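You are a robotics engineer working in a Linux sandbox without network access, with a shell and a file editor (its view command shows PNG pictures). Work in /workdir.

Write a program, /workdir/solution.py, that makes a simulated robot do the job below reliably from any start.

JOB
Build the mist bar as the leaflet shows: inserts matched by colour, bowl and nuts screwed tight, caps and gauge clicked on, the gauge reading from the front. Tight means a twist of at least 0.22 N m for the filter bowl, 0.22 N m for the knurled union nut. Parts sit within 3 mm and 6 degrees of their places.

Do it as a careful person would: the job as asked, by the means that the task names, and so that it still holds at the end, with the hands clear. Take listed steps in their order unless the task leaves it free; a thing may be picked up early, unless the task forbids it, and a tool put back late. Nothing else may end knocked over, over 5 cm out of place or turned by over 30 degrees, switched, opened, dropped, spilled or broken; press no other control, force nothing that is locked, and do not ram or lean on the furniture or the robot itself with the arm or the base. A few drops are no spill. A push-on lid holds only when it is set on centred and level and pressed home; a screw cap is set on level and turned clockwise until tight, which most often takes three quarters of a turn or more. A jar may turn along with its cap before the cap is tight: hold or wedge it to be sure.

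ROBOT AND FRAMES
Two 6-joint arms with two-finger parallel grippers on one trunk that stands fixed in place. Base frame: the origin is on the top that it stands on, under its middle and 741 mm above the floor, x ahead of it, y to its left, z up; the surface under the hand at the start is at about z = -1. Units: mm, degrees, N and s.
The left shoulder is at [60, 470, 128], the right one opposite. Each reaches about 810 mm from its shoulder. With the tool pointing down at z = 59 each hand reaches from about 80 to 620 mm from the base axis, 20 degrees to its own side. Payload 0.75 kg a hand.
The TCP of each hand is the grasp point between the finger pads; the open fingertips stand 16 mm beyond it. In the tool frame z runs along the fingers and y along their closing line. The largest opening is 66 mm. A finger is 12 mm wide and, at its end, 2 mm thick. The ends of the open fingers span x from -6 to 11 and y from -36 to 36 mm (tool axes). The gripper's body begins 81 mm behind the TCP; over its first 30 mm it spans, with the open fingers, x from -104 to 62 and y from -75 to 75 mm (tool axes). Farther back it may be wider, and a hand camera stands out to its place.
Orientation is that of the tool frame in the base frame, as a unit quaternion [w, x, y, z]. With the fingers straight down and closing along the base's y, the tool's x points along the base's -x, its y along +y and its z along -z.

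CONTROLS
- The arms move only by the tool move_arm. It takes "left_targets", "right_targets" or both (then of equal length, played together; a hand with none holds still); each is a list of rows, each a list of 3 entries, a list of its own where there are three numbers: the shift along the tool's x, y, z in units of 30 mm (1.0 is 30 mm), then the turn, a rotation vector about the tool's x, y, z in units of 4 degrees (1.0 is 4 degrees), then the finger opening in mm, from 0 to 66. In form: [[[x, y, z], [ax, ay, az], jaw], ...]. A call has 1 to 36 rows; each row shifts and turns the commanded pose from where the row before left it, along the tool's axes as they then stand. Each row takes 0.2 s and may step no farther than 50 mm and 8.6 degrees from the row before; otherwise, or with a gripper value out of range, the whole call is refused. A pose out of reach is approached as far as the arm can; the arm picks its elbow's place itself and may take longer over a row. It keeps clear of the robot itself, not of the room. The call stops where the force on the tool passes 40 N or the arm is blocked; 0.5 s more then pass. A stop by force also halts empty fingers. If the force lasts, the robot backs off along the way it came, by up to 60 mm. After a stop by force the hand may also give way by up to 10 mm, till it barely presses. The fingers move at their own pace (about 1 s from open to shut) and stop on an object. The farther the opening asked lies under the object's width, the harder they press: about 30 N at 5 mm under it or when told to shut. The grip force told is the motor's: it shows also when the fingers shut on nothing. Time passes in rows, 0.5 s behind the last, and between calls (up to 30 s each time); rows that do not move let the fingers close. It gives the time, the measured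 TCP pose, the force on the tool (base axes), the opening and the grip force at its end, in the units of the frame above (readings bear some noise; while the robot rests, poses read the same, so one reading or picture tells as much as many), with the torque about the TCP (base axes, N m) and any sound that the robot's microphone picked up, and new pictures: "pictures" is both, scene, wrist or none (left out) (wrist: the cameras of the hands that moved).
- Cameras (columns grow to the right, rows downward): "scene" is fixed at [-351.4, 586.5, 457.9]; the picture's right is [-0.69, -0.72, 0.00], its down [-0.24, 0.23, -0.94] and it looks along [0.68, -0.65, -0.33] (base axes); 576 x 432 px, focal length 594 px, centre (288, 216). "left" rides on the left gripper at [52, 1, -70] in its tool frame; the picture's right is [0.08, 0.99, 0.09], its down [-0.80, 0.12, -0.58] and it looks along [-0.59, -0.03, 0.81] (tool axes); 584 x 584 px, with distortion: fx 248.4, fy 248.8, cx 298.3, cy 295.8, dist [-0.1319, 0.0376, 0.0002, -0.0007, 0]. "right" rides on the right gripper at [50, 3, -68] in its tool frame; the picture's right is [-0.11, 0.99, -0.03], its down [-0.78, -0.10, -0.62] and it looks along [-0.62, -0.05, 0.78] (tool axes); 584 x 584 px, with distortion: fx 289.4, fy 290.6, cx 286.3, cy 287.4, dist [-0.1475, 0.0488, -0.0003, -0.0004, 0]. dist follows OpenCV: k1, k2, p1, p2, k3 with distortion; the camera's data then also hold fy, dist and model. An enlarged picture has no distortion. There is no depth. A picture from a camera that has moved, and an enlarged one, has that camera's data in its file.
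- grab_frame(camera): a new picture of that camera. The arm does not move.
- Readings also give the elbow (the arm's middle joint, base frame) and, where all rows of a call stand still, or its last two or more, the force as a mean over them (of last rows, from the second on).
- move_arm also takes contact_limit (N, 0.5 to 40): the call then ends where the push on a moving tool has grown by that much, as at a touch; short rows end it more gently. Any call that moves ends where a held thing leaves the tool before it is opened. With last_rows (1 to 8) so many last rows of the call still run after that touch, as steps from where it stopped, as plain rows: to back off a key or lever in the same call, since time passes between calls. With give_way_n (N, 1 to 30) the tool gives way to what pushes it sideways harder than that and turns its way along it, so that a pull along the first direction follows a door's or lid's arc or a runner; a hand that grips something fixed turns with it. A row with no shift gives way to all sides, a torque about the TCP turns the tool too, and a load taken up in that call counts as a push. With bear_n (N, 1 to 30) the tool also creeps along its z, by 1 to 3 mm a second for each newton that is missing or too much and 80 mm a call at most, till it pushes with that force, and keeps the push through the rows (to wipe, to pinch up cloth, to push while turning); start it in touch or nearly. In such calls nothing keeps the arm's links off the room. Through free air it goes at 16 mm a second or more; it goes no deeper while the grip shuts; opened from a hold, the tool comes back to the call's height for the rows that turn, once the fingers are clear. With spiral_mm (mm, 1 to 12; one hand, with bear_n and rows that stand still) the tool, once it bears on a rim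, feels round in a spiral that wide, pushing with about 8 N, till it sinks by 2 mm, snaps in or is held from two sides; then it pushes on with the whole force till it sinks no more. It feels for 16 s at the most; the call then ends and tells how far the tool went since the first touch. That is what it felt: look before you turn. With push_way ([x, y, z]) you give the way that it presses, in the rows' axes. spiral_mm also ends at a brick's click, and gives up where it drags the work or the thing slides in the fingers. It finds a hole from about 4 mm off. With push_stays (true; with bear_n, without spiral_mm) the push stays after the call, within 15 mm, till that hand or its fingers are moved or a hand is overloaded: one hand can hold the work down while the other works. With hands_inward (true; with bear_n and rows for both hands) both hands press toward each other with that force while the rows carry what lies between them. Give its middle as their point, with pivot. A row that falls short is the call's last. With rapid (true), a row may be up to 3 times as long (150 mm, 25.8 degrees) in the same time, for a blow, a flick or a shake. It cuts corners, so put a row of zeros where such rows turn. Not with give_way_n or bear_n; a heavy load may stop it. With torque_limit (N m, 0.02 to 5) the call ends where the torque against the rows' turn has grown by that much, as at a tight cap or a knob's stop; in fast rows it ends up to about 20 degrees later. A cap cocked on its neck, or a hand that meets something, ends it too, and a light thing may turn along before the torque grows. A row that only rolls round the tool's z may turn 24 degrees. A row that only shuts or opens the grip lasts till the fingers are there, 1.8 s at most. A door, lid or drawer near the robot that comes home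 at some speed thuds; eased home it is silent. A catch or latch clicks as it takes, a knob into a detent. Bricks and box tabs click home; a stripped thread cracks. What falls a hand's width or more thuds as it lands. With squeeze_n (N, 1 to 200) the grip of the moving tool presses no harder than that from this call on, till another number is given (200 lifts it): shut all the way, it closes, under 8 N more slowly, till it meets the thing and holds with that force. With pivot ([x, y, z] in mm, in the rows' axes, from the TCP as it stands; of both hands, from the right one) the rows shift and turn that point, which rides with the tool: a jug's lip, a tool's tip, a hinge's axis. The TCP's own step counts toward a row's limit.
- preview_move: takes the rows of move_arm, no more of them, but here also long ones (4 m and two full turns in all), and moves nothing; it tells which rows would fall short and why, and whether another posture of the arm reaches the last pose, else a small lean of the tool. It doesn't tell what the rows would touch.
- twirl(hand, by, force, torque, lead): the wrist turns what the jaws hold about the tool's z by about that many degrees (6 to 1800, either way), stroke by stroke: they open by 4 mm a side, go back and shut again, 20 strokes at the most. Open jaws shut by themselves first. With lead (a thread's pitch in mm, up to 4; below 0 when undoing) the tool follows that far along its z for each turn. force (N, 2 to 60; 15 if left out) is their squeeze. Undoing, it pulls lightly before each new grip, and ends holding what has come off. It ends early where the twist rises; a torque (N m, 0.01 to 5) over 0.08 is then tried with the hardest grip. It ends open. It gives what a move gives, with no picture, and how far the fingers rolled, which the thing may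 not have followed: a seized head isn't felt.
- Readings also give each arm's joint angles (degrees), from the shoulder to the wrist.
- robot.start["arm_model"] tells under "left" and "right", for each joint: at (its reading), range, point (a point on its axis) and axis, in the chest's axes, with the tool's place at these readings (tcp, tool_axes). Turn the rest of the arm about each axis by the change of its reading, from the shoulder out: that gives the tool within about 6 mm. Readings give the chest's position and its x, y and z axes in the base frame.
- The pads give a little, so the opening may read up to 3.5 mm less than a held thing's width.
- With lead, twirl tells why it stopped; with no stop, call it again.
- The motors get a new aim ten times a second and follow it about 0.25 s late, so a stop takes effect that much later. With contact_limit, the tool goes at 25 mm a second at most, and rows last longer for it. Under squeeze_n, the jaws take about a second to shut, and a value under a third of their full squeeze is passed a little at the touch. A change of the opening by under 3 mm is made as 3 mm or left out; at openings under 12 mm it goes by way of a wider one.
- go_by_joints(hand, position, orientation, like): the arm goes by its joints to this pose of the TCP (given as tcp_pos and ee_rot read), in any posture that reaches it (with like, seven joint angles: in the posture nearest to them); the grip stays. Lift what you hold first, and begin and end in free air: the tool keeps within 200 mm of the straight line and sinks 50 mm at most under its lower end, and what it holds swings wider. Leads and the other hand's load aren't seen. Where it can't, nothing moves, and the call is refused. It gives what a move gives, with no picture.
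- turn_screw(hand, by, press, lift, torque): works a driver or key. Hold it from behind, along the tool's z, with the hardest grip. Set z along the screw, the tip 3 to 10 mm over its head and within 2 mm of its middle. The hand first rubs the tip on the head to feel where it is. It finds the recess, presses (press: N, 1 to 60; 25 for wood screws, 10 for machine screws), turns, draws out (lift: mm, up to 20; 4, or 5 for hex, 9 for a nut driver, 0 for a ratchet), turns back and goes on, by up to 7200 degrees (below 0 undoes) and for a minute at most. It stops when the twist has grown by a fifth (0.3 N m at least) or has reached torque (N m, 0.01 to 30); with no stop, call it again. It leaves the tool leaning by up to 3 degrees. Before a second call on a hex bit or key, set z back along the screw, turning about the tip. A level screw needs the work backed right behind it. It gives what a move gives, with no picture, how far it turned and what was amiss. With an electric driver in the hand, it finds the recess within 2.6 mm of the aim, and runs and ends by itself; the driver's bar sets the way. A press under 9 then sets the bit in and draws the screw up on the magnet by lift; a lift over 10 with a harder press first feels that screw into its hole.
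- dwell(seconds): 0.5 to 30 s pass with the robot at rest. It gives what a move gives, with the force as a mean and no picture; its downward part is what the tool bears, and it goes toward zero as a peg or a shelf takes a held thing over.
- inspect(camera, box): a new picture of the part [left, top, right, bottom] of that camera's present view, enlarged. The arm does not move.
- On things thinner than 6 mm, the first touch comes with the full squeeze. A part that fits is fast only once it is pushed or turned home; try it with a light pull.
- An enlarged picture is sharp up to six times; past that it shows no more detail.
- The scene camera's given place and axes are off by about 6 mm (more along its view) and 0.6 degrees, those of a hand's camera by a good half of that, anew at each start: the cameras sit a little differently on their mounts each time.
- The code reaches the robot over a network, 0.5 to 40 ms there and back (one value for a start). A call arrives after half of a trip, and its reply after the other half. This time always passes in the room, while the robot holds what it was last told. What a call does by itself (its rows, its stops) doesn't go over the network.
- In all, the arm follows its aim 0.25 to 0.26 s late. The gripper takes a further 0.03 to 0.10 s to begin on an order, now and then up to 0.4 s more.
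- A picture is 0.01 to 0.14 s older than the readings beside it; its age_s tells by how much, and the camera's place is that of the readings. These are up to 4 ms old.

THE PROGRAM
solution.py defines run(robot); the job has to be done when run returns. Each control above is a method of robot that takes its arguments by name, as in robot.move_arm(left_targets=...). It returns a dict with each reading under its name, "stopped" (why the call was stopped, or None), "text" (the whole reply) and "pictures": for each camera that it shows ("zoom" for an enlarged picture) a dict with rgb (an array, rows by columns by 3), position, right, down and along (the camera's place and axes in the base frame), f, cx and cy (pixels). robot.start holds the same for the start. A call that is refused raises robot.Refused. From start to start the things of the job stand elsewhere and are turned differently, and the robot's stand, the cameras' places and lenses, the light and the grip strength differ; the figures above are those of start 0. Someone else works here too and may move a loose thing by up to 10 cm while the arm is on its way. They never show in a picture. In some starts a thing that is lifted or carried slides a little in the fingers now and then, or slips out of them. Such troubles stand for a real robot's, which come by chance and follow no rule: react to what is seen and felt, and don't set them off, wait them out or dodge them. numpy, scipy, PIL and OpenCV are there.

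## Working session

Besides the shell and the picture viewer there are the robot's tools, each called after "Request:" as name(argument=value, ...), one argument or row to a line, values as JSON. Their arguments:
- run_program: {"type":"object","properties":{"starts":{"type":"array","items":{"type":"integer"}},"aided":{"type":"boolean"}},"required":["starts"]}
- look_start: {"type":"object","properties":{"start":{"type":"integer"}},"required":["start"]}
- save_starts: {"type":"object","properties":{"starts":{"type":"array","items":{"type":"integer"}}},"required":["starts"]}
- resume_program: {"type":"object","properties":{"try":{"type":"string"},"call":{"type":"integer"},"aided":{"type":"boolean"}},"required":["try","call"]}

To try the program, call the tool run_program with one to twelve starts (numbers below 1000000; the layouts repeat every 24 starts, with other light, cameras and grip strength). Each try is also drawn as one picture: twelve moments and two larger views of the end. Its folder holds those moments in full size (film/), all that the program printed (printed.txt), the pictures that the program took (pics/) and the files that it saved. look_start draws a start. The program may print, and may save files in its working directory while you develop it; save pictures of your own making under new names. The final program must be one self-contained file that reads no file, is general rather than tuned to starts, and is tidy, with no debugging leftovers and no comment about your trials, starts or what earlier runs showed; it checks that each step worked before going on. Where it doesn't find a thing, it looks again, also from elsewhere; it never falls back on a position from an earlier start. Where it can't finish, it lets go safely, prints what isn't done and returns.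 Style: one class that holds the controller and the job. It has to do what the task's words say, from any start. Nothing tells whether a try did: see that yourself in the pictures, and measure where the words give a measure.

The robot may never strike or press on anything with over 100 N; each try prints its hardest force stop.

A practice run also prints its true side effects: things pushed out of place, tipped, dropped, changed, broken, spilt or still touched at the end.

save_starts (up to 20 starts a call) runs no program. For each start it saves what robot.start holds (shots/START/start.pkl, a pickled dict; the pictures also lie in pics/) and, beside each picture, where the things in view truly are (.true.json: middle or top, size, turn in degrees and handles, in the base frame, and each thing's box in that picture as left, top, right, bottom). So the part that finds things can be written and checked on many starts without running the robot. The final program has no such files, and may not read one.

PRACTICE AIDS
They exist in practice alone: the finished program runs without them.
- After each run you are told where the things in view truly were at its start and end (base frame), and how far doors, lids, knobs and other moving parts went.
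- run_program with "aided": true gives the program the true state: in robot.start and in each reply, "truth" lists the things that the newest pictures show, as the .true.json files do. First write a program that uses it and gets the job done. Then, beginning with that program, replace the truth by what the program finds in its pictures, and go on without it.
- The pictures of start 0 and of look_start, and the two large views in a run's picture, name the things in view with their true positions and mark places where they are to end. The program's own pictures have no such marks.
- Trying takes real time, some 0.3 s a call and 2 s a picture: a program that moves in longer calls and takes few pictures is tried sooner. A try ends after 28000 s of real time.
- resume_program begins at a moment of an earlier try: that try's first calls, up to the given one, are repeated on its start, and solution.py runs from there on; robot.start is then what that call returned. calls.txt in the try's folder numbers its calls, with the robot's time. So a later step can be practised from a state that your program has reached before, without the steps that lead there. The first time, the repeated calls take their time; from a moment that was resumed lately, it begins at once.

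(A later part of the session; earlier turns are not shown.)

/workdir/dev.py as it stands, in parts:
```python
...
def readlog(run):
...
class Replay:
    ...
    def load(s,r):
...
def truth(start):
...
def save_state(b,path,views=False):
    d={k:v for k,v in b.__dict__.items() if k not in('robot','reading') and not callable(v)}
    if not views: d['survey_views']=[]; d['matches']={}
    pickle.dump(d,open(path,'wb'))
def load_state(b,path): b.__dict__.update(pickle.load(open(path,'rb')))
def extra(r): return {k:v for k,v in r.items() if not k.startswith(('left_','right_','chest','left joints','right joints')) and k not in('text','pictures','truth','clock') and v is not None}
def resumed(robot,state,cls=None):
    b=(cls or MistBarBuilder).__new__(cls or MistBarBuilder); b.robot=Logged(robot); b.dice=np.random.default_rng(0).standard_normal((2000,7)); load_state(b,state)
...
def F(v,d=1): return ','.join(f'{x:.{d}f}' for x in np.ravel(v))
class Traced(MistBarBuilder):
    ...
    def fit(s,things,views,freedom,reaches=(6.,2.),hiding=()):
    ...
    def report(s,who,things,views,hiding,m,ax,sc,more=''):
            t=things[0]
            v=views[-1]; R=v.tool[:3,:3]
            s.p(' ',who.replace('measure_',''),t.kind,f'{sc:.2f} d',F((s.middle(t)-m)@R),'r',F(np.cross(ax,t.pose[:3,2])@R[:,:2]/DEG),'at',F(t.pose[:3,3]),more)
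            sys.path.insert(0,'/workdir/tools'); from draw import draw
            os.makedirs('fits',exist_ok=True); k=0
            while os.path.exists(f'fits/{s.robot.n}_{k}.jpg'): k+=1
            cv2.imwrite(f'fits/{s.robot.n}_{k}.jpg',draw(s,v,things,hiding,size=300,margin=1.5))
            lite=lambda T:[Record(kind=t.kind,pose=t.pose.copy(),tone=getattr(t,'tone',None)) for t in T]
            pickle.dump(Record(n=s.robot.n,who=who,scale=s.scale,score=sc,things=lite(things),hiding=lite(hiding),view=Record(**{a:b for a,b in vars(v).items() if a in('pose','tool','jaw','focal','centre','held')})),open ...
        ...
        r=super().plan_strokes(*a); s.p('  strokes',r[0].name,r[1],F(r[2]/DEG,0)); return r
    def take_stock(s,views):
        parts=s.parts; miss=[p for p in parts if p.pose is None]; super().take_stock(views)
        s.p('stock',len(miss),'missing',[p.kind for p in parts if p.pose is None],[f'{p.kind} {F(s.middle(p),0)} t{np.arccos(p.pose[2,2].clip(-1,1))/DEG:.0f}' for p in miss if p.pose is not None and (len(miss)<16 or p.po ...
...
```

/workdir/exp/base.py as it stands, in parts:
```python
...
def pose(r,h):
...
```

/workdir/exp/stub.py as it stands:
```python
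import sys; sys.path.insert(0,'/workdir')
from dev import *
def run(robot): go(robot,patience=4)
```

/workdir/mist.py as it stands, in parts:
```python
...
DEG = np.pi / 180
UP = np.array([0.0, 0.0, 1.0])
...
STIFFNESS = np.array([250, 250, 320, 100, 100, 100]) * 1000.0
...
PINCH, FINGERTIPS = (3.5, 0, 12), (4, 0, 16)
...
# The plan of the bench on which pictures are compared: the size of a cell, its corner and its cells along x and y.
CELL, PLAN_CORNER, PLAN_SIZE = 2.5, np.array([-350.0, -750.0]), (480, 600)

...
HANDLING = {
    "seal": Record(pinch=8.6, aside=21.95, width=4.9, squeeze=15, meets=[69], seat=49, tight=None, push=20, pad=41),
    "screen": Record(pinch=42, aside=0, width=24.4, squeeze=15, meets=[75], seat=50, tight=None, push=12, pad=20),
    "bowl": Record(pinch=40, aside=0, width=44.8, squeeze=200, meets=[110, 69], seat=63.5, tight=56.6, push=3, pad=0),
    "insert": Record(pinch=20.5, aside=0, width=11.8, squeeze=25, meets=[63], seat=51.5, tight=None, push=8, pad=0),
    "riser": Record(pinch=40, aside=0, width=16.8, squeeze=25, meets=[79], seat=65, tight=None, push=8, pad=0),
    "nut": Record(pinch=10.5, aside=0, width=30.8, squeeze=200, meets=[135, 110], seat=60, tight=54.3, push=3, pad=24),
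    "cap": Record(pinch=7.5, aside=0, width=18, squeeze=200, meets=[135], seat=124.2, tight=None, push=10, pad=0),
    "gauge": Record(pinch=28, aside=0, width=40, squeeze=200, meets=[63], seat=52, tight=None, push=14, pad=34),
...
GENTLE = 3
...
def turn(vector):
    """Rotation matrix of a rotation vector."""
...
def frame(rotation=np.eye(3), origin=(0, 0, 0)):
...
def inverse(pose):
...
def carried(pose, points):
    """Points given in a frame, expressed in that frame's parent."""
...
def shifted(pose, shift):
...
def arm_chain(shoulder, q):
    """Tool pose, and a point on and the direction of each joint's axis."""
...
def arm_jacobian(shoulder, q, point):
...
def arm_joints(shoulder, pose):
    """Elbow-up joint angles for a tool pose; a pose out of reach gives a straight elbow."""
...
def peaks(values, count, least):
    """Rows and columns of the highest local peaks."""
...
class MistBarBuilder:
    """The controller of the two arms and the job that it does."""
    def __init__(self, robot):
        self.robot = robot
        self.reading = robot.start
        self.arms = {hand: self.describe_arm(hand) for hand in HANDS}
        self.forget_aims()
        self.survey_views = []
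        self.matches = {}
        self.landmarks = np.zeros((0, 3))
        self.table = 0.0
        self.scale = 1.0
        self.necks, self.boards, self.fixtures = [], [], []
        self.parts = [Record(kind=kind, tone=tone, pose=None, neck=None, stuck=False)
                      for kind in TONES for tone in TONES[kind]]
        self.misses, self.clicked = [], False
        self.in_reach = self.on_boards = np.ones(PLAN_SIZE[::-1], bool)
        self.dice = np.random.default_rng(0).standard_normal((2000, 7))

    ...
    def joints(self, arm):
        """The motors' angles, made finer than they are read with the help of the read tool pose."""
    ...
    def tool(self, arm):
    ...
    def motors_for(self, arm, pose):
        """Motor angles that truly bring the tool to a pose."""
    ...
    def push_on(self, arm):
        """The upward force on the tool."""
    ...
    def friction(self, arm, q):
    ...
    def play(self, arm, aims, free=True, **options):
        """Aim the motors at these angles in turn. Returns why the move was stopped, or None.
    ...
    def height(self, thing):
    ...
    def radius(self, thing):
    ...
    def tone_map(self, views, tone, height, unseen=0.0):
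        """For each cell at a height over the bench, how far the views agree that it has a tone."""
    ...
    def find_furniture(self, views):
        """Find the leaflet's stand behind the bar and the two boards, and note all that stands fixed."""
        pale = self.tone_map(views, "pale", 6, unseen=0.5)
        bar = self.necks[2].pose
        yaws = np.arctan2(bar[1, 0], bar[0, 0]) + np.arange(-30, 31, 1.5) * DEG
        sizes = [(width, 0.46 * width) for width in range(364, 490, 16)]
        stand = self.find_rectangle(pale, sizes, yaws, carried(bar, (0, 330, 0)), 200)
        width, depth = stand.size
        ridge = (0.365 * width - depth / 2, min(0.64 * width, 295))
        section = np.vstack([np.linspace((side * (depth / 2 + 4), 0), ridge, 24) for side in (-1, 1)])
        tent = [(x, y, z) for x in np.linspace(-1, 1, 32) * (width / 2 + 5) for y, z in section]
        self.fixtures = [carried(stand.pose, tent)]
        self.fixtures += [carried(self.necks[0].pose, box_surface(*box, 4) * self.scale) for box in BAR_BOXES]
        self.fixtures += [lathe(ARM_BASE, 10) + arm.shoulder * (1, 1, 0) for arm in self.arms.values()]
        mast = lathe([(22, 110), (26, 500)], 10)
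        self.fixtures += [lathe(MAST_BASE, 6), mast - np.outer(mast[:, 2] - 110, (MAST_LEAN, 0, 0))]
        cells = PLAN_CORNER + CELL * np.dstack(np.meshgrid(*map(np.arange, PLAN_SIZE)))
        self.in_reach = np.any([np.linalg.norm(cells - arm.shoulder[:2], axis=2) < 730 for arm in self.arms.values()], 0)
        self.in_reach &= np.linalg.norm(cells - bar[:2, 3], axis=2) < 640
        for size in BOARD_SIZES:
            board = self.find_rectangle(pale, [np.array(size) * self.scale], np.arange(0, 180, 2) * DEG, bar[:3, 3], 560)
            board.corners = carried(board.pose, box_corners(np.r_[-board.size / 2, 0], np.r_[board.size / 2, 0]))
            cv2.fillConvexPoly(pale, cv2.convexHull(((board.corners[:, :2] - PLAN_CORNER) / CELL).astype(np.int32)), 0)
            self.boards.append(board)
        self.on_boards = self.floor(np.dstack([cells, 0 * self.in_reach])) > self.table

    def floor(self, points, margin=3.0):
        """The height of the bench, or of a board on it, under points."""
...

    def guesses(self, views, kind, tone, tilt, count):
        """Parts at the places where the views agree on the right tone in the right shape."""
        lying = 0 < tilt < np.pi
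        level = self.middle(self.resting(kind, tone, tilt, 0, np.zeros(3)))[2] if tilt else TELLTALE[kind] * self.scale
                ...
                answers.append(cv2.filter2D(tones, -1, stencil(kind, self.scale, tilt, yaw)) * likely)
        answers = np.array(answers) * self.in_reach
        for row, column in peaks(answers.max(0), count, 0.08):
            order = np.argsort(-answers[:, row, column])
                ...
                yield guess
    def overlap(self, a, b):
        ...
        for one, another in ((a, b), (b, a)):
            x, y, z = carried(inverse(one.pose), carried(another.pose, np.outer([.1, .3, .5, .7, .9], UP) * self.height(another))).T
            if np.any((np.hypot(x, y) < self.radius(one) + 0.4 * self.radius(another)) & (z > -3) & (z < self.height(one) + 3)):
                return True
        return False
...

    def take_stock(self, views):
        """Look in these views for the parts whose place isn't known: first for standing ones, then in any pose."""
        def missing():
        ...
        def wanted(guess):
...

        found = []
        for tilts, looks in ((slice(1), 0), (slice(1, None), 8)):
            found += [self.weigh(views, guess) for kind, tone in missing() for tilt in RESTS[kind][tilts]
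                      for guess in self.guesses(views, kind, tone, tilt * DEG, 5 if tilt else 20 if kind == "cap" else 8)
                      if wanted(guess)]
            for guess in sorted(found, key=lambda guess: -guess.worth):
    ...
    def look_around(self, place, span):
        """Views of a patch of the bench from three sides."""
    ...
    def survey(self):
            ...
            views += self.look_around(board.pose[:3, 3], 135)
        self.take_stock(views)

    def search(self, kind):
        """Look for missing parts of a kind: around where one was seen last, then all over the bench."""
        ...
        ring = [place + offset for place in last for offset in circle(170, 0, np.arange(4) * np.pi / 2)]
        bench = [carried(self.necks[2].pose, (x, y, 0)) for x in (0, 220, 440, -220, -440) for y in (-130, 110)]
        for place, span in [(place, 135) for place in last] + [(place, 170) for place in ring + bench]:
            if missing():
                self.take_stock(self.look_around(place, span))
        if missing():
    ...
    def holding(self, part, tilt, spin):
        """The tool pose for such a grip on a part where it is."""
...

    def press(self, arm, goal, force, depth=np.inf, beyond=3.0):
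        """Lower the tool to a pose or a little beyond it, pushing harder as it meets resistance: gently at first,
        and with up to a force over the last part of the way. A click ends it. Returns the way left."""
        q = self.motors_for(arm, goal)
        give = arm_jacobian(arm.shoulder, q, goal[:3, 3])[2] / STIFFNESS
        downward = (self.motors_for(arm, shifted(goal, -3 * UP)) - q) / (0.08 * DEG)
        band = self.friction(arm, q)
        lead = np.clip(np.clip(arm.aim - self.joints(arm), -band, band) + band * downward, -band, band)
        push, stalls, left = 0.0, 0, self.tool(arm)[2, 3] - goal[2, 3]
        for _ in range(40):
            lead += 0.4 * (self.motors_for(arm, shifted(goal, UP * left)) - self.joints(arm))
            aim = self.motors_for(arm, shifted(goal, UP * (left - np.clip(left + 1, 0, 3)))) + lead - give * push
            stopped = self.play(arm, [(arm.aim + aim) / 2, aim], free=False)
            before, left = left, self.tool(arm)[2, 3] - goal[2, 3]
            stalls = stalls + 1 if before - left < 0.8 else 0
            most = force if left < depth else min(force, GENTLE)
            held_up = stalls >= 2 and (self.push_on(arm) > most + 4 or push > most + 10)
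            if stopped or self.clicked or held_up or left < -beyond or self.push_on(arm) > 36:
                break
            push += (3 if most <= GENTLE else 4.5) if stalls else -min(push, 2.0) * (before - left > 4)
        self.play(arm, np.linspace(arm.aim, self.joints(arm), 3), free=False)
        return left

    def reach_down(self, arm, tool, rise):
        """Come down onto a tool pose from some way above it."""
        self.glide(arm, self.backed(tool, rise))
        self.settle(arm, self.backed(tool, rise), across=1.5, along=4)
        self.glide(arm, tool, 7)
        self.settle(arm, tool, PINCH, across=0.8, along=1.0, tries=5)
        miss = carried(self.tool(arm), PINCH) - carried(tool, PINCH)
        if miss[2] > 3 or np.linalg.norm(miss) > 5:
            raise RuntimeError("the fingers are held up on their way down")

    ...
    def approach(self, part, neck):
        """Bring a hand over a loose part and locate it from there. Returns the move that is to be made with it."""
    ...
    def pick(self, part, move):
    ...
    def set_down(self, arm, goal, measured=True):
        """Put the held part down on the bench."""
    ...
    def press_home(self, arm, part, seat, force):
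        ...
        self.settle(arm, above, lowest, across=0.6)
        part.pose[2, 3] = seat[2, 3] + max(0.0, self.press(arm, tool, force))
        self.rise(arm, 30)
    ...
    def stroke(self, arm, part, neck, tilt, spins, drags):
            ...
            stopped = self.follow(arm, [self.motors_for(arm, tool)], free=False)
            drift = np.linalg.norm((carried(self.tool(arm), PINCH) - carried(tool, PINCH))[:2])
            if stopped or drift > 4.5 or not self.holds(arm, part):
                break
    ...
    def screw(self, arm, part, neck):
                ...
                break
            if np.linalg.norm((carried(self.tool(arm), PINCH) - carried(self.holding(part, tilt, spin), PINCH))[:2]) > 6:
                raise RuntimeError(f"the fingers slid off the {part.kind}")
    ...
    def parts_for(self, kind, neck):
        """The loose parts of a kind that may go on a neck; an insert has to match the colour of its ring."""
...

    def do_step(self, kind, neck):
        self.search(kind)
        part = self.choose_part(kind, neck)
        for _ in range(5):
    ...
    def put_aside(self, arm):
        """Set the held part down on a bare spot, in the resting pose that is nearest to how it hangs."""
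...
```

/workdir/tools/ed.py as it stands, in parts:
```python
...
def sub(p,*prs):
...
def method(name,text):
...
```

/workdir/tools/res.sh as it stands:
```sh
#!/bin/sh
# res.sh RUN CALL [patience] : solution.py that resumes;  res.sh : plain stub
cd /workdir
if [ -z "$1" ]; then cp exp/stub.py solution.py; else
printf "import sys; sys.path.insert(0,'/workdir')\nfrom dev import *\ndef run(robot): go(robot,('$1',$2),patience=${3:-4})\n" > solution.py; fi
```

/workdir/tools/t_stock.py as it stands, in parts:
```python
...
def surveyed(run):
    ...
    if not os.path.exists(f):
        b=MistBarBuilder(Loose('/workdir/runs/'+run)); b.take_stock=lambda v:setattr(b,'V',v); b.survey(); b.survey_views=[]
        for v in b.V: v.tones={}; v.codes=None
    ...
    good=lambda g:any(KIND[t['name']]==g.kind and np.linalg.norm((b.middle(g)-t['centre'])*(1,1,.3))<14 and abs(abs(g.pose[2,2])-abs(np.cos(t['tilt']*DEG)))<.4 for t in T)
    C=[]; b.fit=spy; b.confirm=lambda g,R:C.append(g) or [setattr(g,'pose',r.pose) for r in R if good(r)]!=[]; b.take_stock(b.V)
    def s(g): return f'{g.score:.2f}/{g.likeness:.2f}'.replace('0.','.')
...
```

View /workdir/viz/m.png

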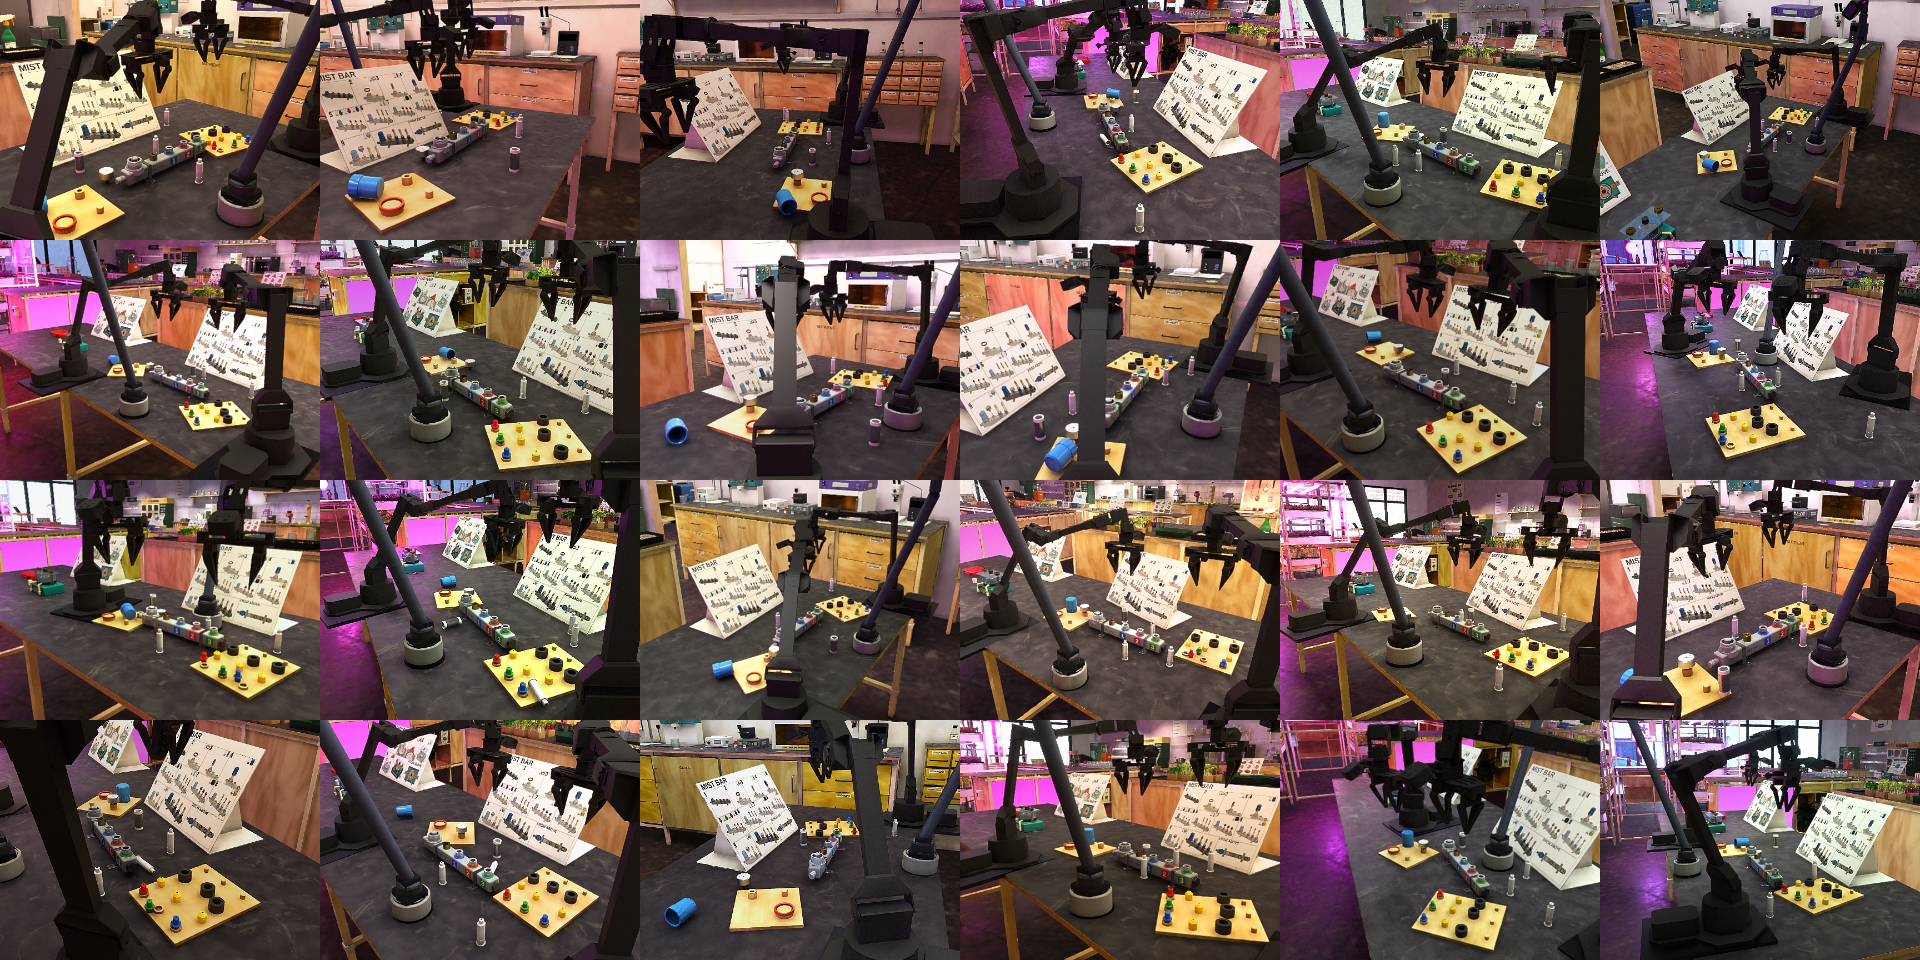

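```bash
cd /workdir && sed -n '/^248 STEP/,/^396 STEP/p' runs/043_start38/out.txt | cut -c1-170 | grep -v "score"; python3 tools/calls.py 043_start38 289-296 | cut -c1-150;  python3 tools/calls.py 043_start38 347-353 | cut -c1-150; grep -h -A8 "STEP insert" runs/04[34]*/out.txt | grep shut | awk '{print $3}' | tr '\n' ' '
```

```text
248 STEP insert 2 335s
248   plan right 0  0s
251   locate insert 0.57 d -1.1,-0.3,-0.7 r 0.0,0.0 at 113.0,-289.2,9.1 
251   locate insert 0.39 d -1.3,-0.2,2.1 r 0.0,0.0 at 113.0,-289.0,35.5 
258   shut -1.1 22.1
260   grip insert 0.53 d 0.0,0.5,-0.3 r 0.2,-1.0 at 112.9,-289.1,54.2 #0 [0.53,0.52,0.54]
262   neck port 0.52 d 1.5,0.2,0.9 r 0.0,0.0 at 276.0,30.5,-1.4 
264   neck port 0.51 d 0.0,-0.0,0.1 r 0.0,0.0 at 276.1,30.5,-1.4 
265   grip insert 0.48 d 0.1,-0.0,-0.1 r 0.0,0.1 at 290.2,57.8,86.4 #0 [0.48,0.47,0.47]
268   grip insert 0.52 d 0.0,0.0,0.0 r 0.0,0.0 at 276.6,31.8,69.5 #0 [0.52,0.52,0.52]
284   press 15.4/2 10.3/3 8.9/4 5.6/3 4.6/3 4.4/1 3.7/3 0.6/6 0.5/12 0.4/10 0.2/15 0.4/4 xy -0.1,-0.4
288   fitted insert 0.52 d -0.2,-0.2,0.2 r -0.1,-0.6 at 276.2,30.3,52.4 #0 [0.52,0.52]
288 STEP insert 3 368s
288   plan right 0  0s
290   locate insert 0.50 d -0.9,0.6,0.0 r 0.0,0.0 at 190.3,-166.4,9.4 
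290   locate insert 0.37 d -1.2,0.6,3.1 r 0.0,0.0 at 190.4,-166.1,35.4 
295   shut 4.1 25.1
295 SETBACK RuntimeError("the insert isn't felt between the fingers")
297 recovered []
297 STEP insert 3 376s
303 stock 1 missing [] ['insert 189,-167,24 t0']
303   plan right 0  0s
305   locate insert 0.51 d -1.0,-0.2,-0.3 r 0.0,0.0 at 189.8,-166.5,9.5 
305   locate insert 0.37 d -1.3,-0.2,2.8 r 0.0,0.0 at 189.9,-166.1,35.4 
311   shut -1.1 21.8
313   grip insert 0.51 d 0.1,0.6,-0.3 r 0.2,-0.8 at 188.0,-166.2,54.0 #0 [0.51,0.51,0.51]
315   neck port 0.51 d 0.7,-0.1,0.8 r 0.0,0.0 at 274.5,-32.8,-1.2 
316   grip insert 0.51 d -0.1,0.0,0.1 r 0.0,-0.2 at 290.5,-3.8,88.6 #0 [0.51,0.51,0.51]
319   grip insert 0.50 d 0.0,-0.0,0.0 r 0.1,0.2 at 274.9,-32.4,69.2 #0 [0.50,0.50,0.50]
325   press 15.1/2 11.4/8 11.1/17 10.8/18 10.8/-1 xy -0.3,0.0
327   grip insert 0.48 d -0.0,-0.0,0.1 r 0.1,0.1 at 274.3,-32.4,69.4 #0 [0.48,0.48,0.48]
335   unsettled pass_onto 0.8,-0.0,0.1 0.1,-0.1,-0.0 F -3,-5,-1
342   press 15.7/-1 11.4/5 7.9/4 4.0/5 0.2/4 0.3/11 0.1/15 0.3/1 xy -0.4,-0.7
346   fitted insert 0.53 d -0.2,0.0,0.6 r 0.1,-0.5 at 274.2,-33.3,52.1 #0 [0.53,0.53]
346 STEP insert 4 413s
346   plan right 0  0s
348   locate insert 0.54 d -1.5,0.6,-0.3 r 0.0,0.0 at 138.3,-232.3,9.3 
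348   locate insert 0.37 d -1.8,0.7,2.7 r 0.0,0.0 at 138.4,-232.0,35.4 
352   shut 4.5 23.0
352 SETBACK RuntimeError("the insert isn't felt between the fingers")
354 recovered []
354 STEP insert 4 421s
360 stock 1 missing [] ['insert 137,-233,23 t0']
360   plan right 0  0s
362   locate insert 0.53 d -1.3,-0.1,-0.3 r 0.0,0.0 at 137.9,-231.7,9.2 
362   locate insert 0.37 d -1.6,-0.1,2.7 r 0.0,0.0 at 137.9,-231.4,35.3 
366   shut -1.1 21.9
368   grip insert 0.48 d -0.4,0.6,-0.0 r -0.0,-0.9 at 137.3,-232.0,53.7 #0 [0.48,0.48,0.49]
370   neck port 0.51 d 0.2,0.1,0.8 r 0.0,0.0 at 272.2,-96.2,-1.1 
371   grip insert 0.42 d 0.0,0.0,0.0 r 0.0,0.0 at 286.0,-66.1,90.2 #0 [0.42,0.42,0.42]
374   grip insert 0.43 d 0.1,-0.0,-0.0 r 0.1,0.2 at 272.5,-97.0,67.8 #0 [0.43,0.43,0.43]
392   press 15.3/-3 13.2/3 10.3/2 8.7/5 6.3/4 4.4/4 2.6/6 1.0/5 0.9/5 0.3/17 0.3/3 xy 0.2,-0.4
396   fitted insert 0.50 d 0.2,0.3,-0.4 r 0.1,-1.0 at 272.1,-96.5,53.2 #0 [0.50,0.50]
396 STEP riser 2 456s
289 r 11 cmd -71.7,-207.5,-28.2 jaw 42.3 | tip 191.2,-167.9,85.2 lean 0.1,0.1 F 4,10,1 o 42.0 0.1  
291 r 3 cmd 0.0,0.0,0.0 jaw 34.3 | tip 190.7,-167.7,85.0 lean -0.0,0.1 F 3,7,-2 o 33.9 0.1  
292 r 6 cmd 5.1,-1.5,-51.6 jaw 34.3 | tip 190.1,-165.5,43.1 lean -0.1,-0.2 F 1,2,5 o 33.9 0.1  
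293 r 5 cmd 2.8,-0.9,-11.8 jaw 34.3 | tip 190.4,-165.0,31.2 lean 0.1,0.2 F 1,3,5 o 33.9 0.1  
294 r 1 cmd 0.1,-1.4,-0.1 jaw 34.3 | tip 191.0,-165.9,29.8 lean -0.1,0.0 F -0,0,2 o 33.9 0.0  
295 r 1 cmd 0.0,0.0,0.0 jaw 0.0 | tip 191.1,-166.0,29.8 lean -0.1,0.1 F -1,1,10 o 16.4 25.1  
296 r 3 cmd 0.0,0.0,0.0 jaw 25.4 | tip 191.2,-166.1,29.8 lean -0.2,0.1 F -1,1,2 o 25.2 0.0  
347 r 11 cmd -115.8,-218.8,-40.9 jaw 42.3 | tip 138.8,-235.1,83.8 lean 0.1,0.1 F 3,9,1 o 42.0 0.0  
349 r 3 cmd 0.0,0.0,0.0 jaw 34.3 | tip 138.0,-234.9,84.6 lean 0.3,0.2 F 3,6,1 o 33.9 0.1  
350 r 6 cmd 6.4,0.4,-46.8 jaw 34.3 | tip 138.5,-231.6,43.5 lean 0.2,0.2 F 1,1,5 o 33.9 0.0  
351 r 5 cmd 1.7,-0.4,-12.1 jaw 34.3 | tip 137.9,-231.8,31.0 lean 0.0,0.3 F 0,0,4 o 33.9 0.1  
352 r 1 cmd 0.0,0.0,0.0 jaw 0.0 | tip 137.9,-232.4,29.4 lean -0.1,-0.1 F -1,-0,12 o 16.8 23.0  
353 r 3 cmd 0.0,0.0,0.0 jaw 25.8 | tip 138.0,-232.4,29.4 lean -0.1,-0.1 F 0,-0,4 o 25.9 0.0  
-1.2 -1.1 -1.1 -1.2 -1.2 -1.2 -1.4 -1.1 -1.1 -1.3 -1.3 -1.3 -1.1 4.1 -1.1 4.5 -1.1 
```

```bash
cd /workdir && ls tools; python3 - <<'E'
import sys; sys.path.insert(0,'/workdir')
from dev import *
for run in sorted(glob.glob('runs/04[23]_*')):
    b=MistBarBuilder.__new__(MistBarBuilder); load_state(b,run+'/end.pkl'); n=int(run.split('start')[1])
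    T={t['name']:t['size'] for t in truth(n) if 'size' in t}
    print(run,f'{b.scale:.3f}',T.get('riser tube'),T.get('filter bowl'),T.get('outlet parts board'),[F(a.terms[10:13]) for a in b.arms.values()],f'table {b.table:.1f} neck z',F([k.pose[2,3] for k in b.necks]))
E
grep -A14 "STEP cap" runs/043_start38/out.txt | grep -E "press|fitted" | cut -c1-170
```

```text
__pycache__
ba.py
calls.py
common.py
draw.py
ed.py
fitk.py
fitk2.py
fr.py
fr2.py
hough.py
ident.py
label.py
lint.py
mkstates.py
mont.py
path.py
pics.py
rect.py
res.sh
sfm.py
sum.py
t_aim.py
t_cal.py
t_find.py
t_half.py
t_plan.py
t_stock.py
t_tone.py
t_turns.py
runs/042_start32 1.025 [21.0, 20.0, 72.0] [50.0, 50.0, 61.0] None ['0.7,-0.8,4.3', '0.3,0.9,-1.9'] table -4.7 neck z -3.7,-3.5,-3.0,-2.6,-2.2
runs/043_start25 1.059 [22.0, 21.0, 74.0] [51.0, 51.0, 63.0] None ['-0.4,-0.0,-4.2', '-1.4,-0.8,-0.1'] table -6.2 neck z -5.6,-6.2,-6.2,-6.3,-5.8
runs/043_start26 0.952 [19.0, 19.0, 66.0] [46.0, 46.0, 57.0] None ['-3.0,0.1,-2.4', '1.3,1.1,-2.0'] table -7.2 neck z -6.8,-6.2,-7.0,-7.1,-6.3
runs/043_start27 1.040 [21.0, 20.0, 72.0] [51.0, 51.0, 62.0] None ['-1.7,1.9,-3.0', '2.0,-0.3,5.0'] table -8.8 neck z -8.2,-8.0,-9.5,-8.6,-8.4
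runs/043_start28 1.069 [22.0, 21.0, 75.0] [52.0, 52.0, 64.0] None ['-1.9,2.4,4.0', '0.2,2.2,3.1'] table -2.5 neck z -2.4,-1.1,-2.3,-1.1,-2.1
runs/043_start29 1.076 [22.0, 21.0, 74.0] [52.0, 52.0, 64.0] None ['-0.9,1.2,2.1', '-0.5,-3.5,-1.3'] table -8.2 neck z -7.1,-6.9,-6.9,-6.9,-6.9
runs/043_start38 1.041 [21.0, 20.0, 72.0] [50.0, 50.0, 62.0] None ['-2.8,-1.5,-5.3', '-0.7,-0.1,0.1'] table -1.7 neck z -0.0,-1.2,-1.8,0.1,-0.1
950   press 14.7/6 10.8/6 9.3/6 9.2/7 12.3/-7 14.3/-7 17.2/-7 15.3/-8 12.8/3 9.3/13 9.4/15 8.0/17 6.3/4 2.8/6 1.2/16 1.2/16 1.1/3 1.0/11 3.1/-7 xy 0.3,-0.9
954   fitted cap 0.70 d 0.1,0.2,1.5 r 0.0,-0.5 at 277.1,29.9,129.1 #0 [0.70,0.70]
968   press 6.0/6 5.1/7 5.1/9 5.0/10 6.3/-6 5.1/-3 5.0/-3 4.6/7 4.5/18 4.4/19 3.6/24 4.1/-4 xy 1.0,-1.5
971   fitted cap 0.71 d 0.4,0.5,3.0 r -0.1,-0.0 at 277.5,30.5,128.0 #0 [0.71,0.71]
1001   press 14.5/3 10.9/4 6.8/4 3.0/4 -0.2/7 -0.2/7 -0.2/6 -0.3/5 -0.4/3 -0.5/8 -0.8/12 -0.5/1 xy -0.3,-0.0
1005   fitted cap 0.71 d 1.2,-0.0,0.0 r 0.0,-1.2 at 274.0,-33.8,129.4 #0 [0.71,0.70]
1016   press 5.2/4 2.9/15 2.9/15 2.8/16 2.6/18 1.7/24 1.9/1 xy 0.2,0.1
1019   fitted cap 0.71 d -0.2,-0.1,3.6 r 0.2,0.3 at 274.1,-33.7,127.5 #0 [0.71,0.71]
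1047   press 15.1/1 11.5/5 9.1/3 7.1/5 4.6/5 3.0/4 1.5/5 0.3/5 0.3/4 0.2/9 0.0/10 -0.1/17 0.2/6 xy 0.4,0.4
1051   fitted cap 0.68 d 0.5,-0.2,0.0 r -0.0,-0.6 at 271.9,-97.1,129.4 #0 [0.68,0.68]
1059   press 4.7/5 3.2/16 3.3/16 3.2/17 2.4/23 2.5/4 xy -0.2,0.8
1062   fitted cap 0.69 d 0.1,0.2,3.1 r 0.0,-0.1 at 271.7,-97.0,128.4 #0 [0.69,0.69]
```

```bash
cd /workdir && python3 tools/calls.py 043_start38 929-950 | cut -c1-130; python3 - <<'E'
import sys; sys.path.insert(0,'/workdir')
from dev import *
L=readlog('/workdir/runs/043_start38')
for n,name,kw,r in L:
    if 931<=n<=949: print(n,r['right_joint angles'],[l for l in r['text'].split('\n') if not l.startswith(('left','right','chest','clock'))])
E
```

```text
929 r 6 cmd -13.3,23.9,9.6 jaw 0.0 | tip 276.9,31.1,165.3 lean -0.2,0.8 F 8,19,6 o 17.5 32.7  
930 r 1 cmd 2.7,-0.0,-25.3 jaw 0.0 | tip 275.9,30.0,155.3 lean -0.9,-0.4 F -8,-17,-6 o 17.5 32.9  
931 r 4 cmd -2.2,-2.1,14.1 jaw 0.0 | tip 276.2,30.2,149.8 lean -0.4,0.2 F 10,20,6 o 17.5 33.2  
933 r 2 cmd 0.1,-0.1,-3.4 jaw 0.0 | tip 276.3,30.5,145.9 lean -0.4,0.6 F 10,22,6 o 17.5 32.5  
934 r 2 cmd 0.3,-0.2,-3.9 jaw 0.0 | tip 275.9,30.6,144.5 lean -0.3,0.9 F 11,20,6 o 17.5 33.0  
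935 r 2 cmd 0.2,-0.1,-1.4 jaw 0.0 | tip 276.0,30.5,144.4 lean -0.2,1.0 F 11,20,7 o 17.5 32.8  
936 r 2 cmd 0.6,-0.5,-4.3 jaw 0.0 | tip 275.3,28.8,147.5 lean -0.3,0.8 F -6,-13,-7 o 17.5 32.8  
937 r 2 cmd 0.6,0.3,-1.1 jaw 0.0 | tip 275.5,28.6,149.5 lean -0.3,0.8 F -7,-16,-7 o 17.5 32.6  
938 r 2 cmd 0.6,0.3,-2.2 jaw 0.0 | tip 275.5,28.4,152.3 lean -0.4,0.3 F -10,-20,-7 o 17.5 33.1  
939 r 2 cmd 0.5,0.4,-1.4 jaw 0.0 | tip 275.2,28.7,150.4 lean -0.8,0.0 F -9,-20,-8 o 17.5 32.7  
940 r 2 cmd 0.5,0.6,-1.9 jaw 0.0 | tip 275.9,30.9,147.9 lean -0.6,0.2 F 2,5,3 o 17.5 33.1  
941 r 2 cmd 0.2,-0.4,-2.5 jaw 0.0 | tip 276.5,31.0,144.4 lean -0.6,0.3 F 8,15,13 o 17.5 33.0  
942 r 2 cmd 0.1,-0.5,-3.5 jaw 0.0 | tip 276.5,31.0,144.5 lean -0.4,0.5 F 7,15,15 o 17.5 32.9  
943 r 2 cmd 0.3,-0.8,-4.3 jaw 0.0 | tip 276.8,29.9,143.2 lean -0.3,0.6 F 7,15,17 o 17.5 33.0  
944 r 2 cmd -0.1,0.1,-1.3 jaw 0.0 | tip 276.6,29.7,141.5 lean -0.3,0.5 F 1,3,4 o 17.5 33.4  
945 r 2 cmd -0.0,0.2,-1.7 jaw 0.0 | tip 276.8,29.8,138.0 lean -0.4,0.4 F 3,5,6 o 17.5 32.9  
946 r 2 cmd 0.1,0.1,-3.5 jaw 0.0 | tip 276.9,30.1,136.4 lean -0.4,0.4 F 7,13,16 o 17.5 32.3  
947 r 2 cmd -0.2,0.0,-0.9 jaw 0.0 | tip 276.8,30.1,136.4 lean -0.4,0.5 F 7,12,16 o 17.5 33.1  
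948 r 2 cmd 0.4,-0.7,-6.5 jaw 0.0 | tip 276.6,29.8,136.3 lean -0.3,0.8 F -6,-14,3 o 17.5 33.0  
949 r 2 cmd 0.5,-0.6,-6.4 jaw 0.0 | tip 276.6,29.9,136.2 lean -0.3,0.8 F -4,-9,11 o 17.5 33.4  
950 r 3 cmd -0.7,1.2,27.7 jaw 0.0 | tip 276.4,29.4,138.3 lean -0.3,0.8 F -8,-14,-7 o 17.5 33.0  
931 [64.3, 42.4, 0.0, 37.7, 6.9, 100.9, 132.3] []Traceback (most recent call last):
  File "<stdin>", line 5, in <module>
KeyError: 'right_joint angles'
```

```bash
cd /workdir && cat > tools/aims.py <<'E'
"""aims.py run a-b : integrate the commanded pose from the rows, and show joint aims - readings"""
import sys; sys.path.insert(0,'/workdir')
from dev import *
def track(run):
    L=readlog(run); b=MistBarBuilder.__new__(MistBarBuilder); load_state(b,run+'/end.pkl'); cmd={}
    for n,name,kw,r in L:
        if 'clock' not in r: continue
        b.reading=r
        if not cmd or r.get('stopped'): cmd={h:arm_chain(a.shoulder,b.joints(a))[0] for h,a in b.arms.items()}; continue
        for h,a in b.arms.items():
            rows=kw.get(h+'_targets')
            if rows:
                for s,t,_ in rows: cmd[h]=cmd[h]@frame(turn(np.array(t)*4*DEG),np.array(s)*30)
                yield n,b,a,arm_joints(a.shoulder,cmd[h]),b.joints(a),r,rows
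if __name__=='__main__':
    lo,hi=map(int,sys.argv[2].split('-'))
    for n,b,a,aim,q,r,rows in track('/workdir/runs/'+sys.argv[1]):
        if lo<=n<=hi: print(n,a.name[0],len(rows),'q',F(q[:5]/DEG,2),'| aim-q',F((aim-q)[:5]/DEG,2),'| aim',F(aim[1:3]/DEG,2),'z',F(b.tool(a)[2,3]),'F',F(r[a.name+'_force'],0))
E
python3 tools/aims.py 043_start38 920-950
```

```text
920 r 1 q 56.18,-17.45,151.07,6.15,47.62 | aim-q 0.05,0.26,0.03,-0.25,0.14 | aim -17.19,151.10 z 27.7 F 1,4,4
921 r 1 q 56.20,-17.42,151.06,6.13,47.63 | aim-q -0.05,-0.05,-0.07,-0.28,0.11 | aim -17.48,150.98 z 27.7 F -2,2,1
922 r 1 q 56.00,-17.50,151.08,5.97,47.56 | aim-q 0.09,-0.26,-0.14,-0.15,0.18 | aim -17.75,150.94 z 27.8 F 0,4,-2
923 r 1 q 55.54,-17.48,151.08,6.05,47.43 | aim-q 0.55,-0.27,-0.14,-0.22,0.31 | aim -17.75,150.94 z 27.8 F 3,4,0
924 r 9 q 55.22,-24.60,146.12,6.13,59.84 | aim-q 0.81,-0.41,-0.72,-0.15,0.39 | aim -25.00,145.39 z 72.0 F 1,0,-8
926 r 24 q 64.29,43.28,32.16,0.46,110.48 | aim-q -0.09,1.65,-2.40,0.05,1.29 | aim 44.93,29.76 z 183.7 F -10,-20,-8
929 r 6 q 64.27,43.39,32.89,6.89,104.13 | aim-q -0.06,-1.27,0.29,0.22,-0.07 | aim 42.12,33.18 z 177.3 F 8,19,6
930 r 1 q 64.25,44.11,33.51,7.07,104.19 | aim-q -0.01,0.87,-0.62,0.05,0.24 | aim 44.98,32.89 z 167.3 F -8,-17,-6
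931 r 4 q 64.30,42.42,37.71,6.89,100.91 | aim-q -0.04,-1.66,0.12,-0.08,-0.18 | aim 40.76,37.83 z 161.8 F 10,20,6
933 r 2 q 64.26,41.67,39.85,7.00,99.15 | aim-q -0.07,-1.60,-0.07,0.03,0.04 | aim 40.07,39.78 z 157.9 F 10,22,6
934 r 2 q 64.30,41.19,41.01,6.99,98.20 | aim-q -0.12,-1.37,-0.02,0.06,0.05 | aim 39.82,40.99 z 156.4 F 11,20,6
935 r 2 q 64.30,40.99,41.40,6.98,97.90 | aim-q -0.14,-1.10,-0.25,0.10,0.26 | aim 39.89,41.15 z 156.3 F 11,20,7
936 r 2 q 64.29,40.75,41.22,6.99,98.50 | aim-q -0.15,-0.27,-0.32,0.08,0.01 | aim 40.48,40.91 z 159.4 F -6,-13,-7
937 r 2 q 64.26,40.71,40.91,6.98,98.79 | aim-q -0.14,0.73,-1.52,0.08,0.91 | aim 41.44,39.39 z 161.4 F -7,-16,-7
938 r 2 q 64.30,41.68,38.58,6.88,100.70 | aim-q -0.18,0.74,-0.55,0.19,0.03 | aim 42.42,38.04 z 164.3 F -10,-20,-7
939 r 2 q 64.25,42.19,38.02,7.12,101.15 | aim-q -0.15,0.98,-1.08,-0.02,0.36 | aim 43.17,36.95 z 162.4 F -9,-20,-8
940 r 2 q 64.29,42.69,37.58,7.06,100.90 | aim-q -0.20,0.25,0.17,0.02,-0.21 | aim 42.94,37.75 z 159.9 F 2,5,3
941 r 2 q 64.25,42.39,38.81,7.04,99.84 | aim-q -0.17,0.02,0.40,0.03,-0.26 | aim 42.41,39.21 z 156.4 F 8,15,13
942 r 2 q 64.28,41.97,39.58,6.96,99.23 | aim-q -0.19,-0.10,1.30,0.11,-0.90 | aim 41.87,40.88 z 156.5 F 7,15,15
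943 r 2 q 64.23,41.33,41.01,6.90,98.29 | aim-q -0.16,0.75,0.32,0.17,-0.10 | aim 42.08,41.33 z 155.1 F 7,15,17
944 r 2 q 64.24,41.33,41.33,6.91,98.11 | aim-q -0.16,0.75,0.26,0.23,-0.14 | aim 42.07,41.59 z 153.4 F 1,3,4
945 r 2 q 64.22,41.34,41.98,6.91,97.55 | aim-q -0.13,0.67,0.04,0.28,0.03 | aim 42.02,42.02 z 149.9 F 3,5,6
946 r 2 q 64.22,41.34,42.30,6.90,97.19 | aim-q -0.13,0.47,0.78,0.34,-0.52 | aim 41.81,43.08 z 148.3 F 7,13,16
947 r 2 q 64.22,41.26,42.44,6.95,97.08 | aim-q -0.11,0.43,1.00,0.35,-0.69 | aim 41.70,43.44 z 148.3 F 7,12,16
948 r 2 q 64.21,40.77,43.35,6.98,96.37 | aim-q -0.08,1.44,0.41,0.31,-0.04 | aim 42.21,43.77 z 148.2 F -6,-14,3
949 r 2 q 64.21,40.79,43.34,6.98,96.36 | aim-q -0.07,2.13,0.39,0.29,0.20 | aim 42.92,43.73 z 148.1 F -4,-9,11
950 r 3 q 64.21,40.70,43.10,6.99,96.70 | aim-q -0.18,-0.21,-0.32,0.02,-0.10 | aim 40.49,42.78 z 150.2 F -8,-14,-7
```

```bash
cd /workdir
cat > /tmp/e.py <<'E'
import sys; sys.path.insert(0,'/workdir/tools')
from ed import *
method('press','''
    def press(self, arm, goal, force, depth=np.inf, beyond=3.0):
        """Lower the tool to a pose or a little beyond it, pushing harder as it meets resistance: gently at first,
        and with up to a force over the last part of the way. A click ends it. Returns the way left."""
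        def above(height):
            return self.motors_for(arm, shifted(goal, UP * height))

        give = arm_jacobian(arm.shoulder, above(0), goal[:3, 3])[2] / STIFFNESS
        band, downward = self.friction(arm, above(0)), (above(-3) - above(0)) / (0.08 * DEG)
        lead = np.clip(np.clip(arm.aim - self.joints(arm), -band, band) + band * downward, -band, band)
        push, stalls = 0.0, 0
        left = target = self.tool(arm)[2, 3] - goal[2, 3]
        for _ in range(40):
            lead += (0.1 if stalls else 0.4) * (above(left) - self.joints(arm))
            target = min(target, left - np.clip(left + 1, 0, 3))
            aim = above(target) + lead - give * push
            stopped = self.play(arm, [(arm.aim + aim) / 2, aim], free=False)
            before, left = left, self.tool(arm)[2, 3] - goal[2, 3]
            stalls = stalls + 1 if before - left < 0.8 else 0
            most = force if left < depth else min(force, GENTLE)
            held_up = stalls >= 2 and (self.push_on(arm) > most + 4 or push > most + 10)
            if stopped or self.clicked or held_up or left < -beyond or self.push_on(arm) > 36:
                break
            push += (3 if most <= GENTLE else 4.5) if stalls else -min(push, 2.0) * (before - left > 4)
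        self.play(arm, np.linspace(arm.aim, self.joints(arm), 3), free=False)
        return left
''')
sub('80',("self.press(arm, tool, force))","self.press(arm, tool, force, beyond=5))"),
 ("if miss[2] > 3 or np.linalg.norm(miss) > 5:","if np.linalg.norm(miss) > 5:"))
sub('80',("""        miss = carried(self.tool(arm), PINCH) - carried(tool, PINCH)
        if np.linalg.norm(miss) > 5:
""","""        if np.linalg.norm(self.miss(arm, tool)) > 5:
"""),("""            drift = np.linalg.norm((carried(self.tool(arm), PINCH) - carried(tool, PINCH))[:2])
            if stopped or drift > 4.5 or not""","""            if stopped or np.linalg.norm(self.miss(arm, tool)[:2]) > 4.5 or not"""),
("np.linalg.norm((carried(self.tool(arm), PINCH) - carried(self.holding(part, tilt, spin), PINCH))[:2]) > 6","np.linalg.norm(self.miss(arm, self.holding(part, tilt, spin))[:2]) > 6"),
("    def reach_down(",'''    def miss(self, arm, tool):
        """How far the point between the pads is from where a tool pose has it."""
        return carried(self.tool(arm), PINCH) - carried(tool, PINCH)

    def reach_down('''))
sub('07',("pinch=8.6","pinch=7.5"),("pinch=20.5","pinch=22.5"),("np.array([-350.0, -750.0]), (480, 600)","np.array([-350.0, -850.0]), (480, 680)"))
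sub('30',("self.in_reach = self.on_boards = np.ones(PLAN_SIZE[::-1], bool)","self.cells = PLAN_CORNER + CELL * np.dstack(np.meshgrid(*map(np.arange, PLAN_SIZE)))\n        self.on_boards = np.zeros(PLAN_SIZE[::-1], bool)"))
sub('60',("""        cells = PLAN_CORNER + CELL * np.dstack(np.meshgrid(*map(np.arange, PLAN_SIZE)))
        self.in_reach = np.any([np.linalg.norm(cells - arm.shoulder[:2], axis=2) < 730 for arm in self.arms.values()], 0)
        self.in_reach &= np.linalg.norm(cells - bar[:2, 3], axis=2) < 640
""",""),("np.dstack([cells, 0 * self.in_reach])","np.dstack([self.cells, self.on_boards])"),
("def guesses(self, views, kind, tone, tilt, count):","def guesses(self, views, region, kind, tone, tilt):"),
("Parts at the places where the views","Parts at the places of a region where the views"),
("np.array(answers) * self.in_reach","np.array(answers) * region"),
("peaks(answers.max(0), count, 0.08)",'peaks(answers.max(0), 5 if tilt else 20 if kind == "cap" else 8, 0.08)'),
('self.guesses(views, kind, tone, tilt * DEG, 5 if tilt else 20 if kind == "cap" else 8)\n                      if wanted(guess)]','self.guesses(views, region, kind, tone, tilt * DEG) if wanted(guess)]'),
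("def take_stock(self, views):","def take_stock(self, views, place, distance):"),
("Look in these views for the parts whose place isn't known: first for standing ones, then in any pose.","Look around a place in these views for the parts that are missing: first for standing ones, then for any."),
("""        found = []
        for tilts""","""        found, region = [], np.linalg.norm(self.cells - place[:2], axis=2) < distance
        region &= np.any([np.linalg.norm(self.cells - arm.shoulder[:2], axis=2) < 730 for arm in self.arms.values()], 0)
        for tilts"""),
("        self.take_stock(views)\n","        self.take_stock(views, self.necks[2].pose[:3, 3], 640)\n"),
("self.take_stock(self.look_around(place, span))","self.take_stock(self.look_around(place, span), place, span + 50)"),
("[(place, 170) for place in ring + bench]","[(place, 195) for place in ring + bench]"),
("for x in (0, 220, 440, -220, -440) for y in (-130, 110)]","for x in (0, 240, -260, 470, -520) for y in (-130, 130)]"),
("""            x, y, z = carried(inverse(one.pose), carried(another.pose, np.outer([.1, .3, .5, .7, .9], UP) * self.height(another))).T
            if np.any((np.hypot(x, y) < self.radius(one) + 0.4 * self.radius(another)) & (z > -3) & (z < self.height(one) + 3)):
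""","""            axis = carried(another.pose, np.outer(np.linspace(0.1, 0.9, 5), UP) * self.height(another))
            x, y, z = carried(inverse(one.pose), axis).T
            near = np.hypot(x, y) < self.radius(one) + 0.4 * self.radius(another)
            if np.any(near & (z > -3) & (z < self.height(one) + 3)):
"""))
sub('90',('''    def do_step(self, kind, neck):
        self.search(kind)
''','''    def stand_bowl_up(self):
        """A bowl that lies on its side would roll away at a touch of its board."""
        for bowl in 3 * self.parts_for("bowl", self.necks[0]):
            self.search("bowl")
            if abs(bowl.pose[2, 2]) < 0.9:
                move = self.approach(bowl, self.necks[0])
                self.pick(bowl, move)
                self.set_down(move.arm, move.goal) if not move.last else self.put_aside(move.arm)

    def do_step(self, kind, neck):
        self.stand_bowl_up()
        self.search(kind)
'''))
sub('dev.py',("def take_stock(s,views):","def take_stock(s,*a):"),("super().take_stock(views)","super().take_stock(*a)"),("if k not in('robot','reading') and","if k not in('robot','reading','cells') and"),
("def load_state(b,path): b.__dict__.update(pickle.load(open(path,'rb')))","""def load_state(b,path):
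    b.__dict__.update(pickle.load(open(path,'rb'))); b.cells=PLAN_CORNER+CELL*np.dstack(np.meshgrid(*map(np.arange,PLAN_SIZE)))
    if getattr(b,'boards',0): b.on_boards=b.floor(np.dstack([b.cells,b.cells[...,0]*0]))>b.table"""))
sub('tools/t_stock.py',("lambda v:setattr(b,'V',v)","lambda v,*a:setattr(b,'V',v)"),("b.take_stock(b.V)","b.take_stock(b.V,b.necks[2].pose[:3,3],640)"))
E
python3 /tmp/e.py; rm -f runs/*/survey.pkl; (python3 tools/t_stock.py 043_start25 043_start27 & python3 tools/t_stock.py 043_start26 043_start29; wait) 2>&1 | cut -c1-250; tools/res.sh
```

```text
long 1189
long 1243
long 1749
043_start25 15s looks 4 sea.44/.43 cap-MISSING cap.40/.36 cap.39/.50
    false: 
043_start26 15s looks 8 sea.43/.67 cap-MISSING cap.31/.45 cap.40/.53
    false: 
043_start29 12s looks 3 bow.45/.78 cap.28/.60 cap.36/.50 cap.36/.62
    false: 
043_start27 12s looks 3 cap.19/.49 cap.31/.52 cap.33/.48
    false: 
```

```bash
cd /workdir && V=1 python3 tools/t_stock.py 043_start25 043_start26 2>&1 | cut -c1-600; python3 - <<'E'
import sys; sys.path.insert(0,'/workdir/tools')
from t_stock import *
rows=[]
for run in ('043_start25','043_start26'):
    b=surveyed(run); im=[cv2.resize(v.rgb[:,:,::-1],(400,400)) for v in b.V[-3:]]
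    t=b.tone_map(b.V,'yellow',25*b.scale); c=((b.boards[0].pose[:2,3]-PLAN_CORNER)/CELL).astype(int)
    im.append(cv2.cvtColor(cv2.resize((t[c[1]-60:c[1]+60,c[0]-60:c[0]+60]*255).astype(np.uint8),(400,400))[::-1],cv2.COLOR_GRAY2BGR)); rows.append(np.hstack(im))
cv2.imwrite('viz/m.png',np.vstack(rows))
E
```

```text
043_start25 13s looks 4 sea.44/.43 cap-MISSING cap.40/.36 cap.39/.50
    false: 
    ['.06/.53 455,-408,15>455,-420,19', '.39/.50 380,378,15>378,375,15', '.10/.48 322,350,15>317,342,18', '.12/.47 428,382,15>436,381,11', '.15/.43 295,392,15>292,392,13', '.14/.41 422,-432,15>421,-433,14', '.07/.41 405,-362,15>390,-371,15', '.11/.37 372,-378,15>372,-378,10'] ['359,239,16', '385,288,16', '384,371,16'] -6.1644697462214975
043_start26 12s looks 8 sea.43/.67 cap-MISSING cap.31/.45 cap.40/.53
    false: 
    ['.13/.59 85,290,12>82,304,12', '.11/.58 158,-370,12>155,-373,15', '.07/.55 130,335,12>140,336,10', '.02/.54 262,-325,12>264,-324,12', '.40/.53 215,-368,12>213,-366,12', '.01/.53 120,298,12>124,299,10', '.07/.51 95,335,12>92,339,11', '.19/.45 148,-225,12>147,-221,10'] ['221,-235,12', '219,-280,12', '215,-364,12'] -7.168315661449566
```

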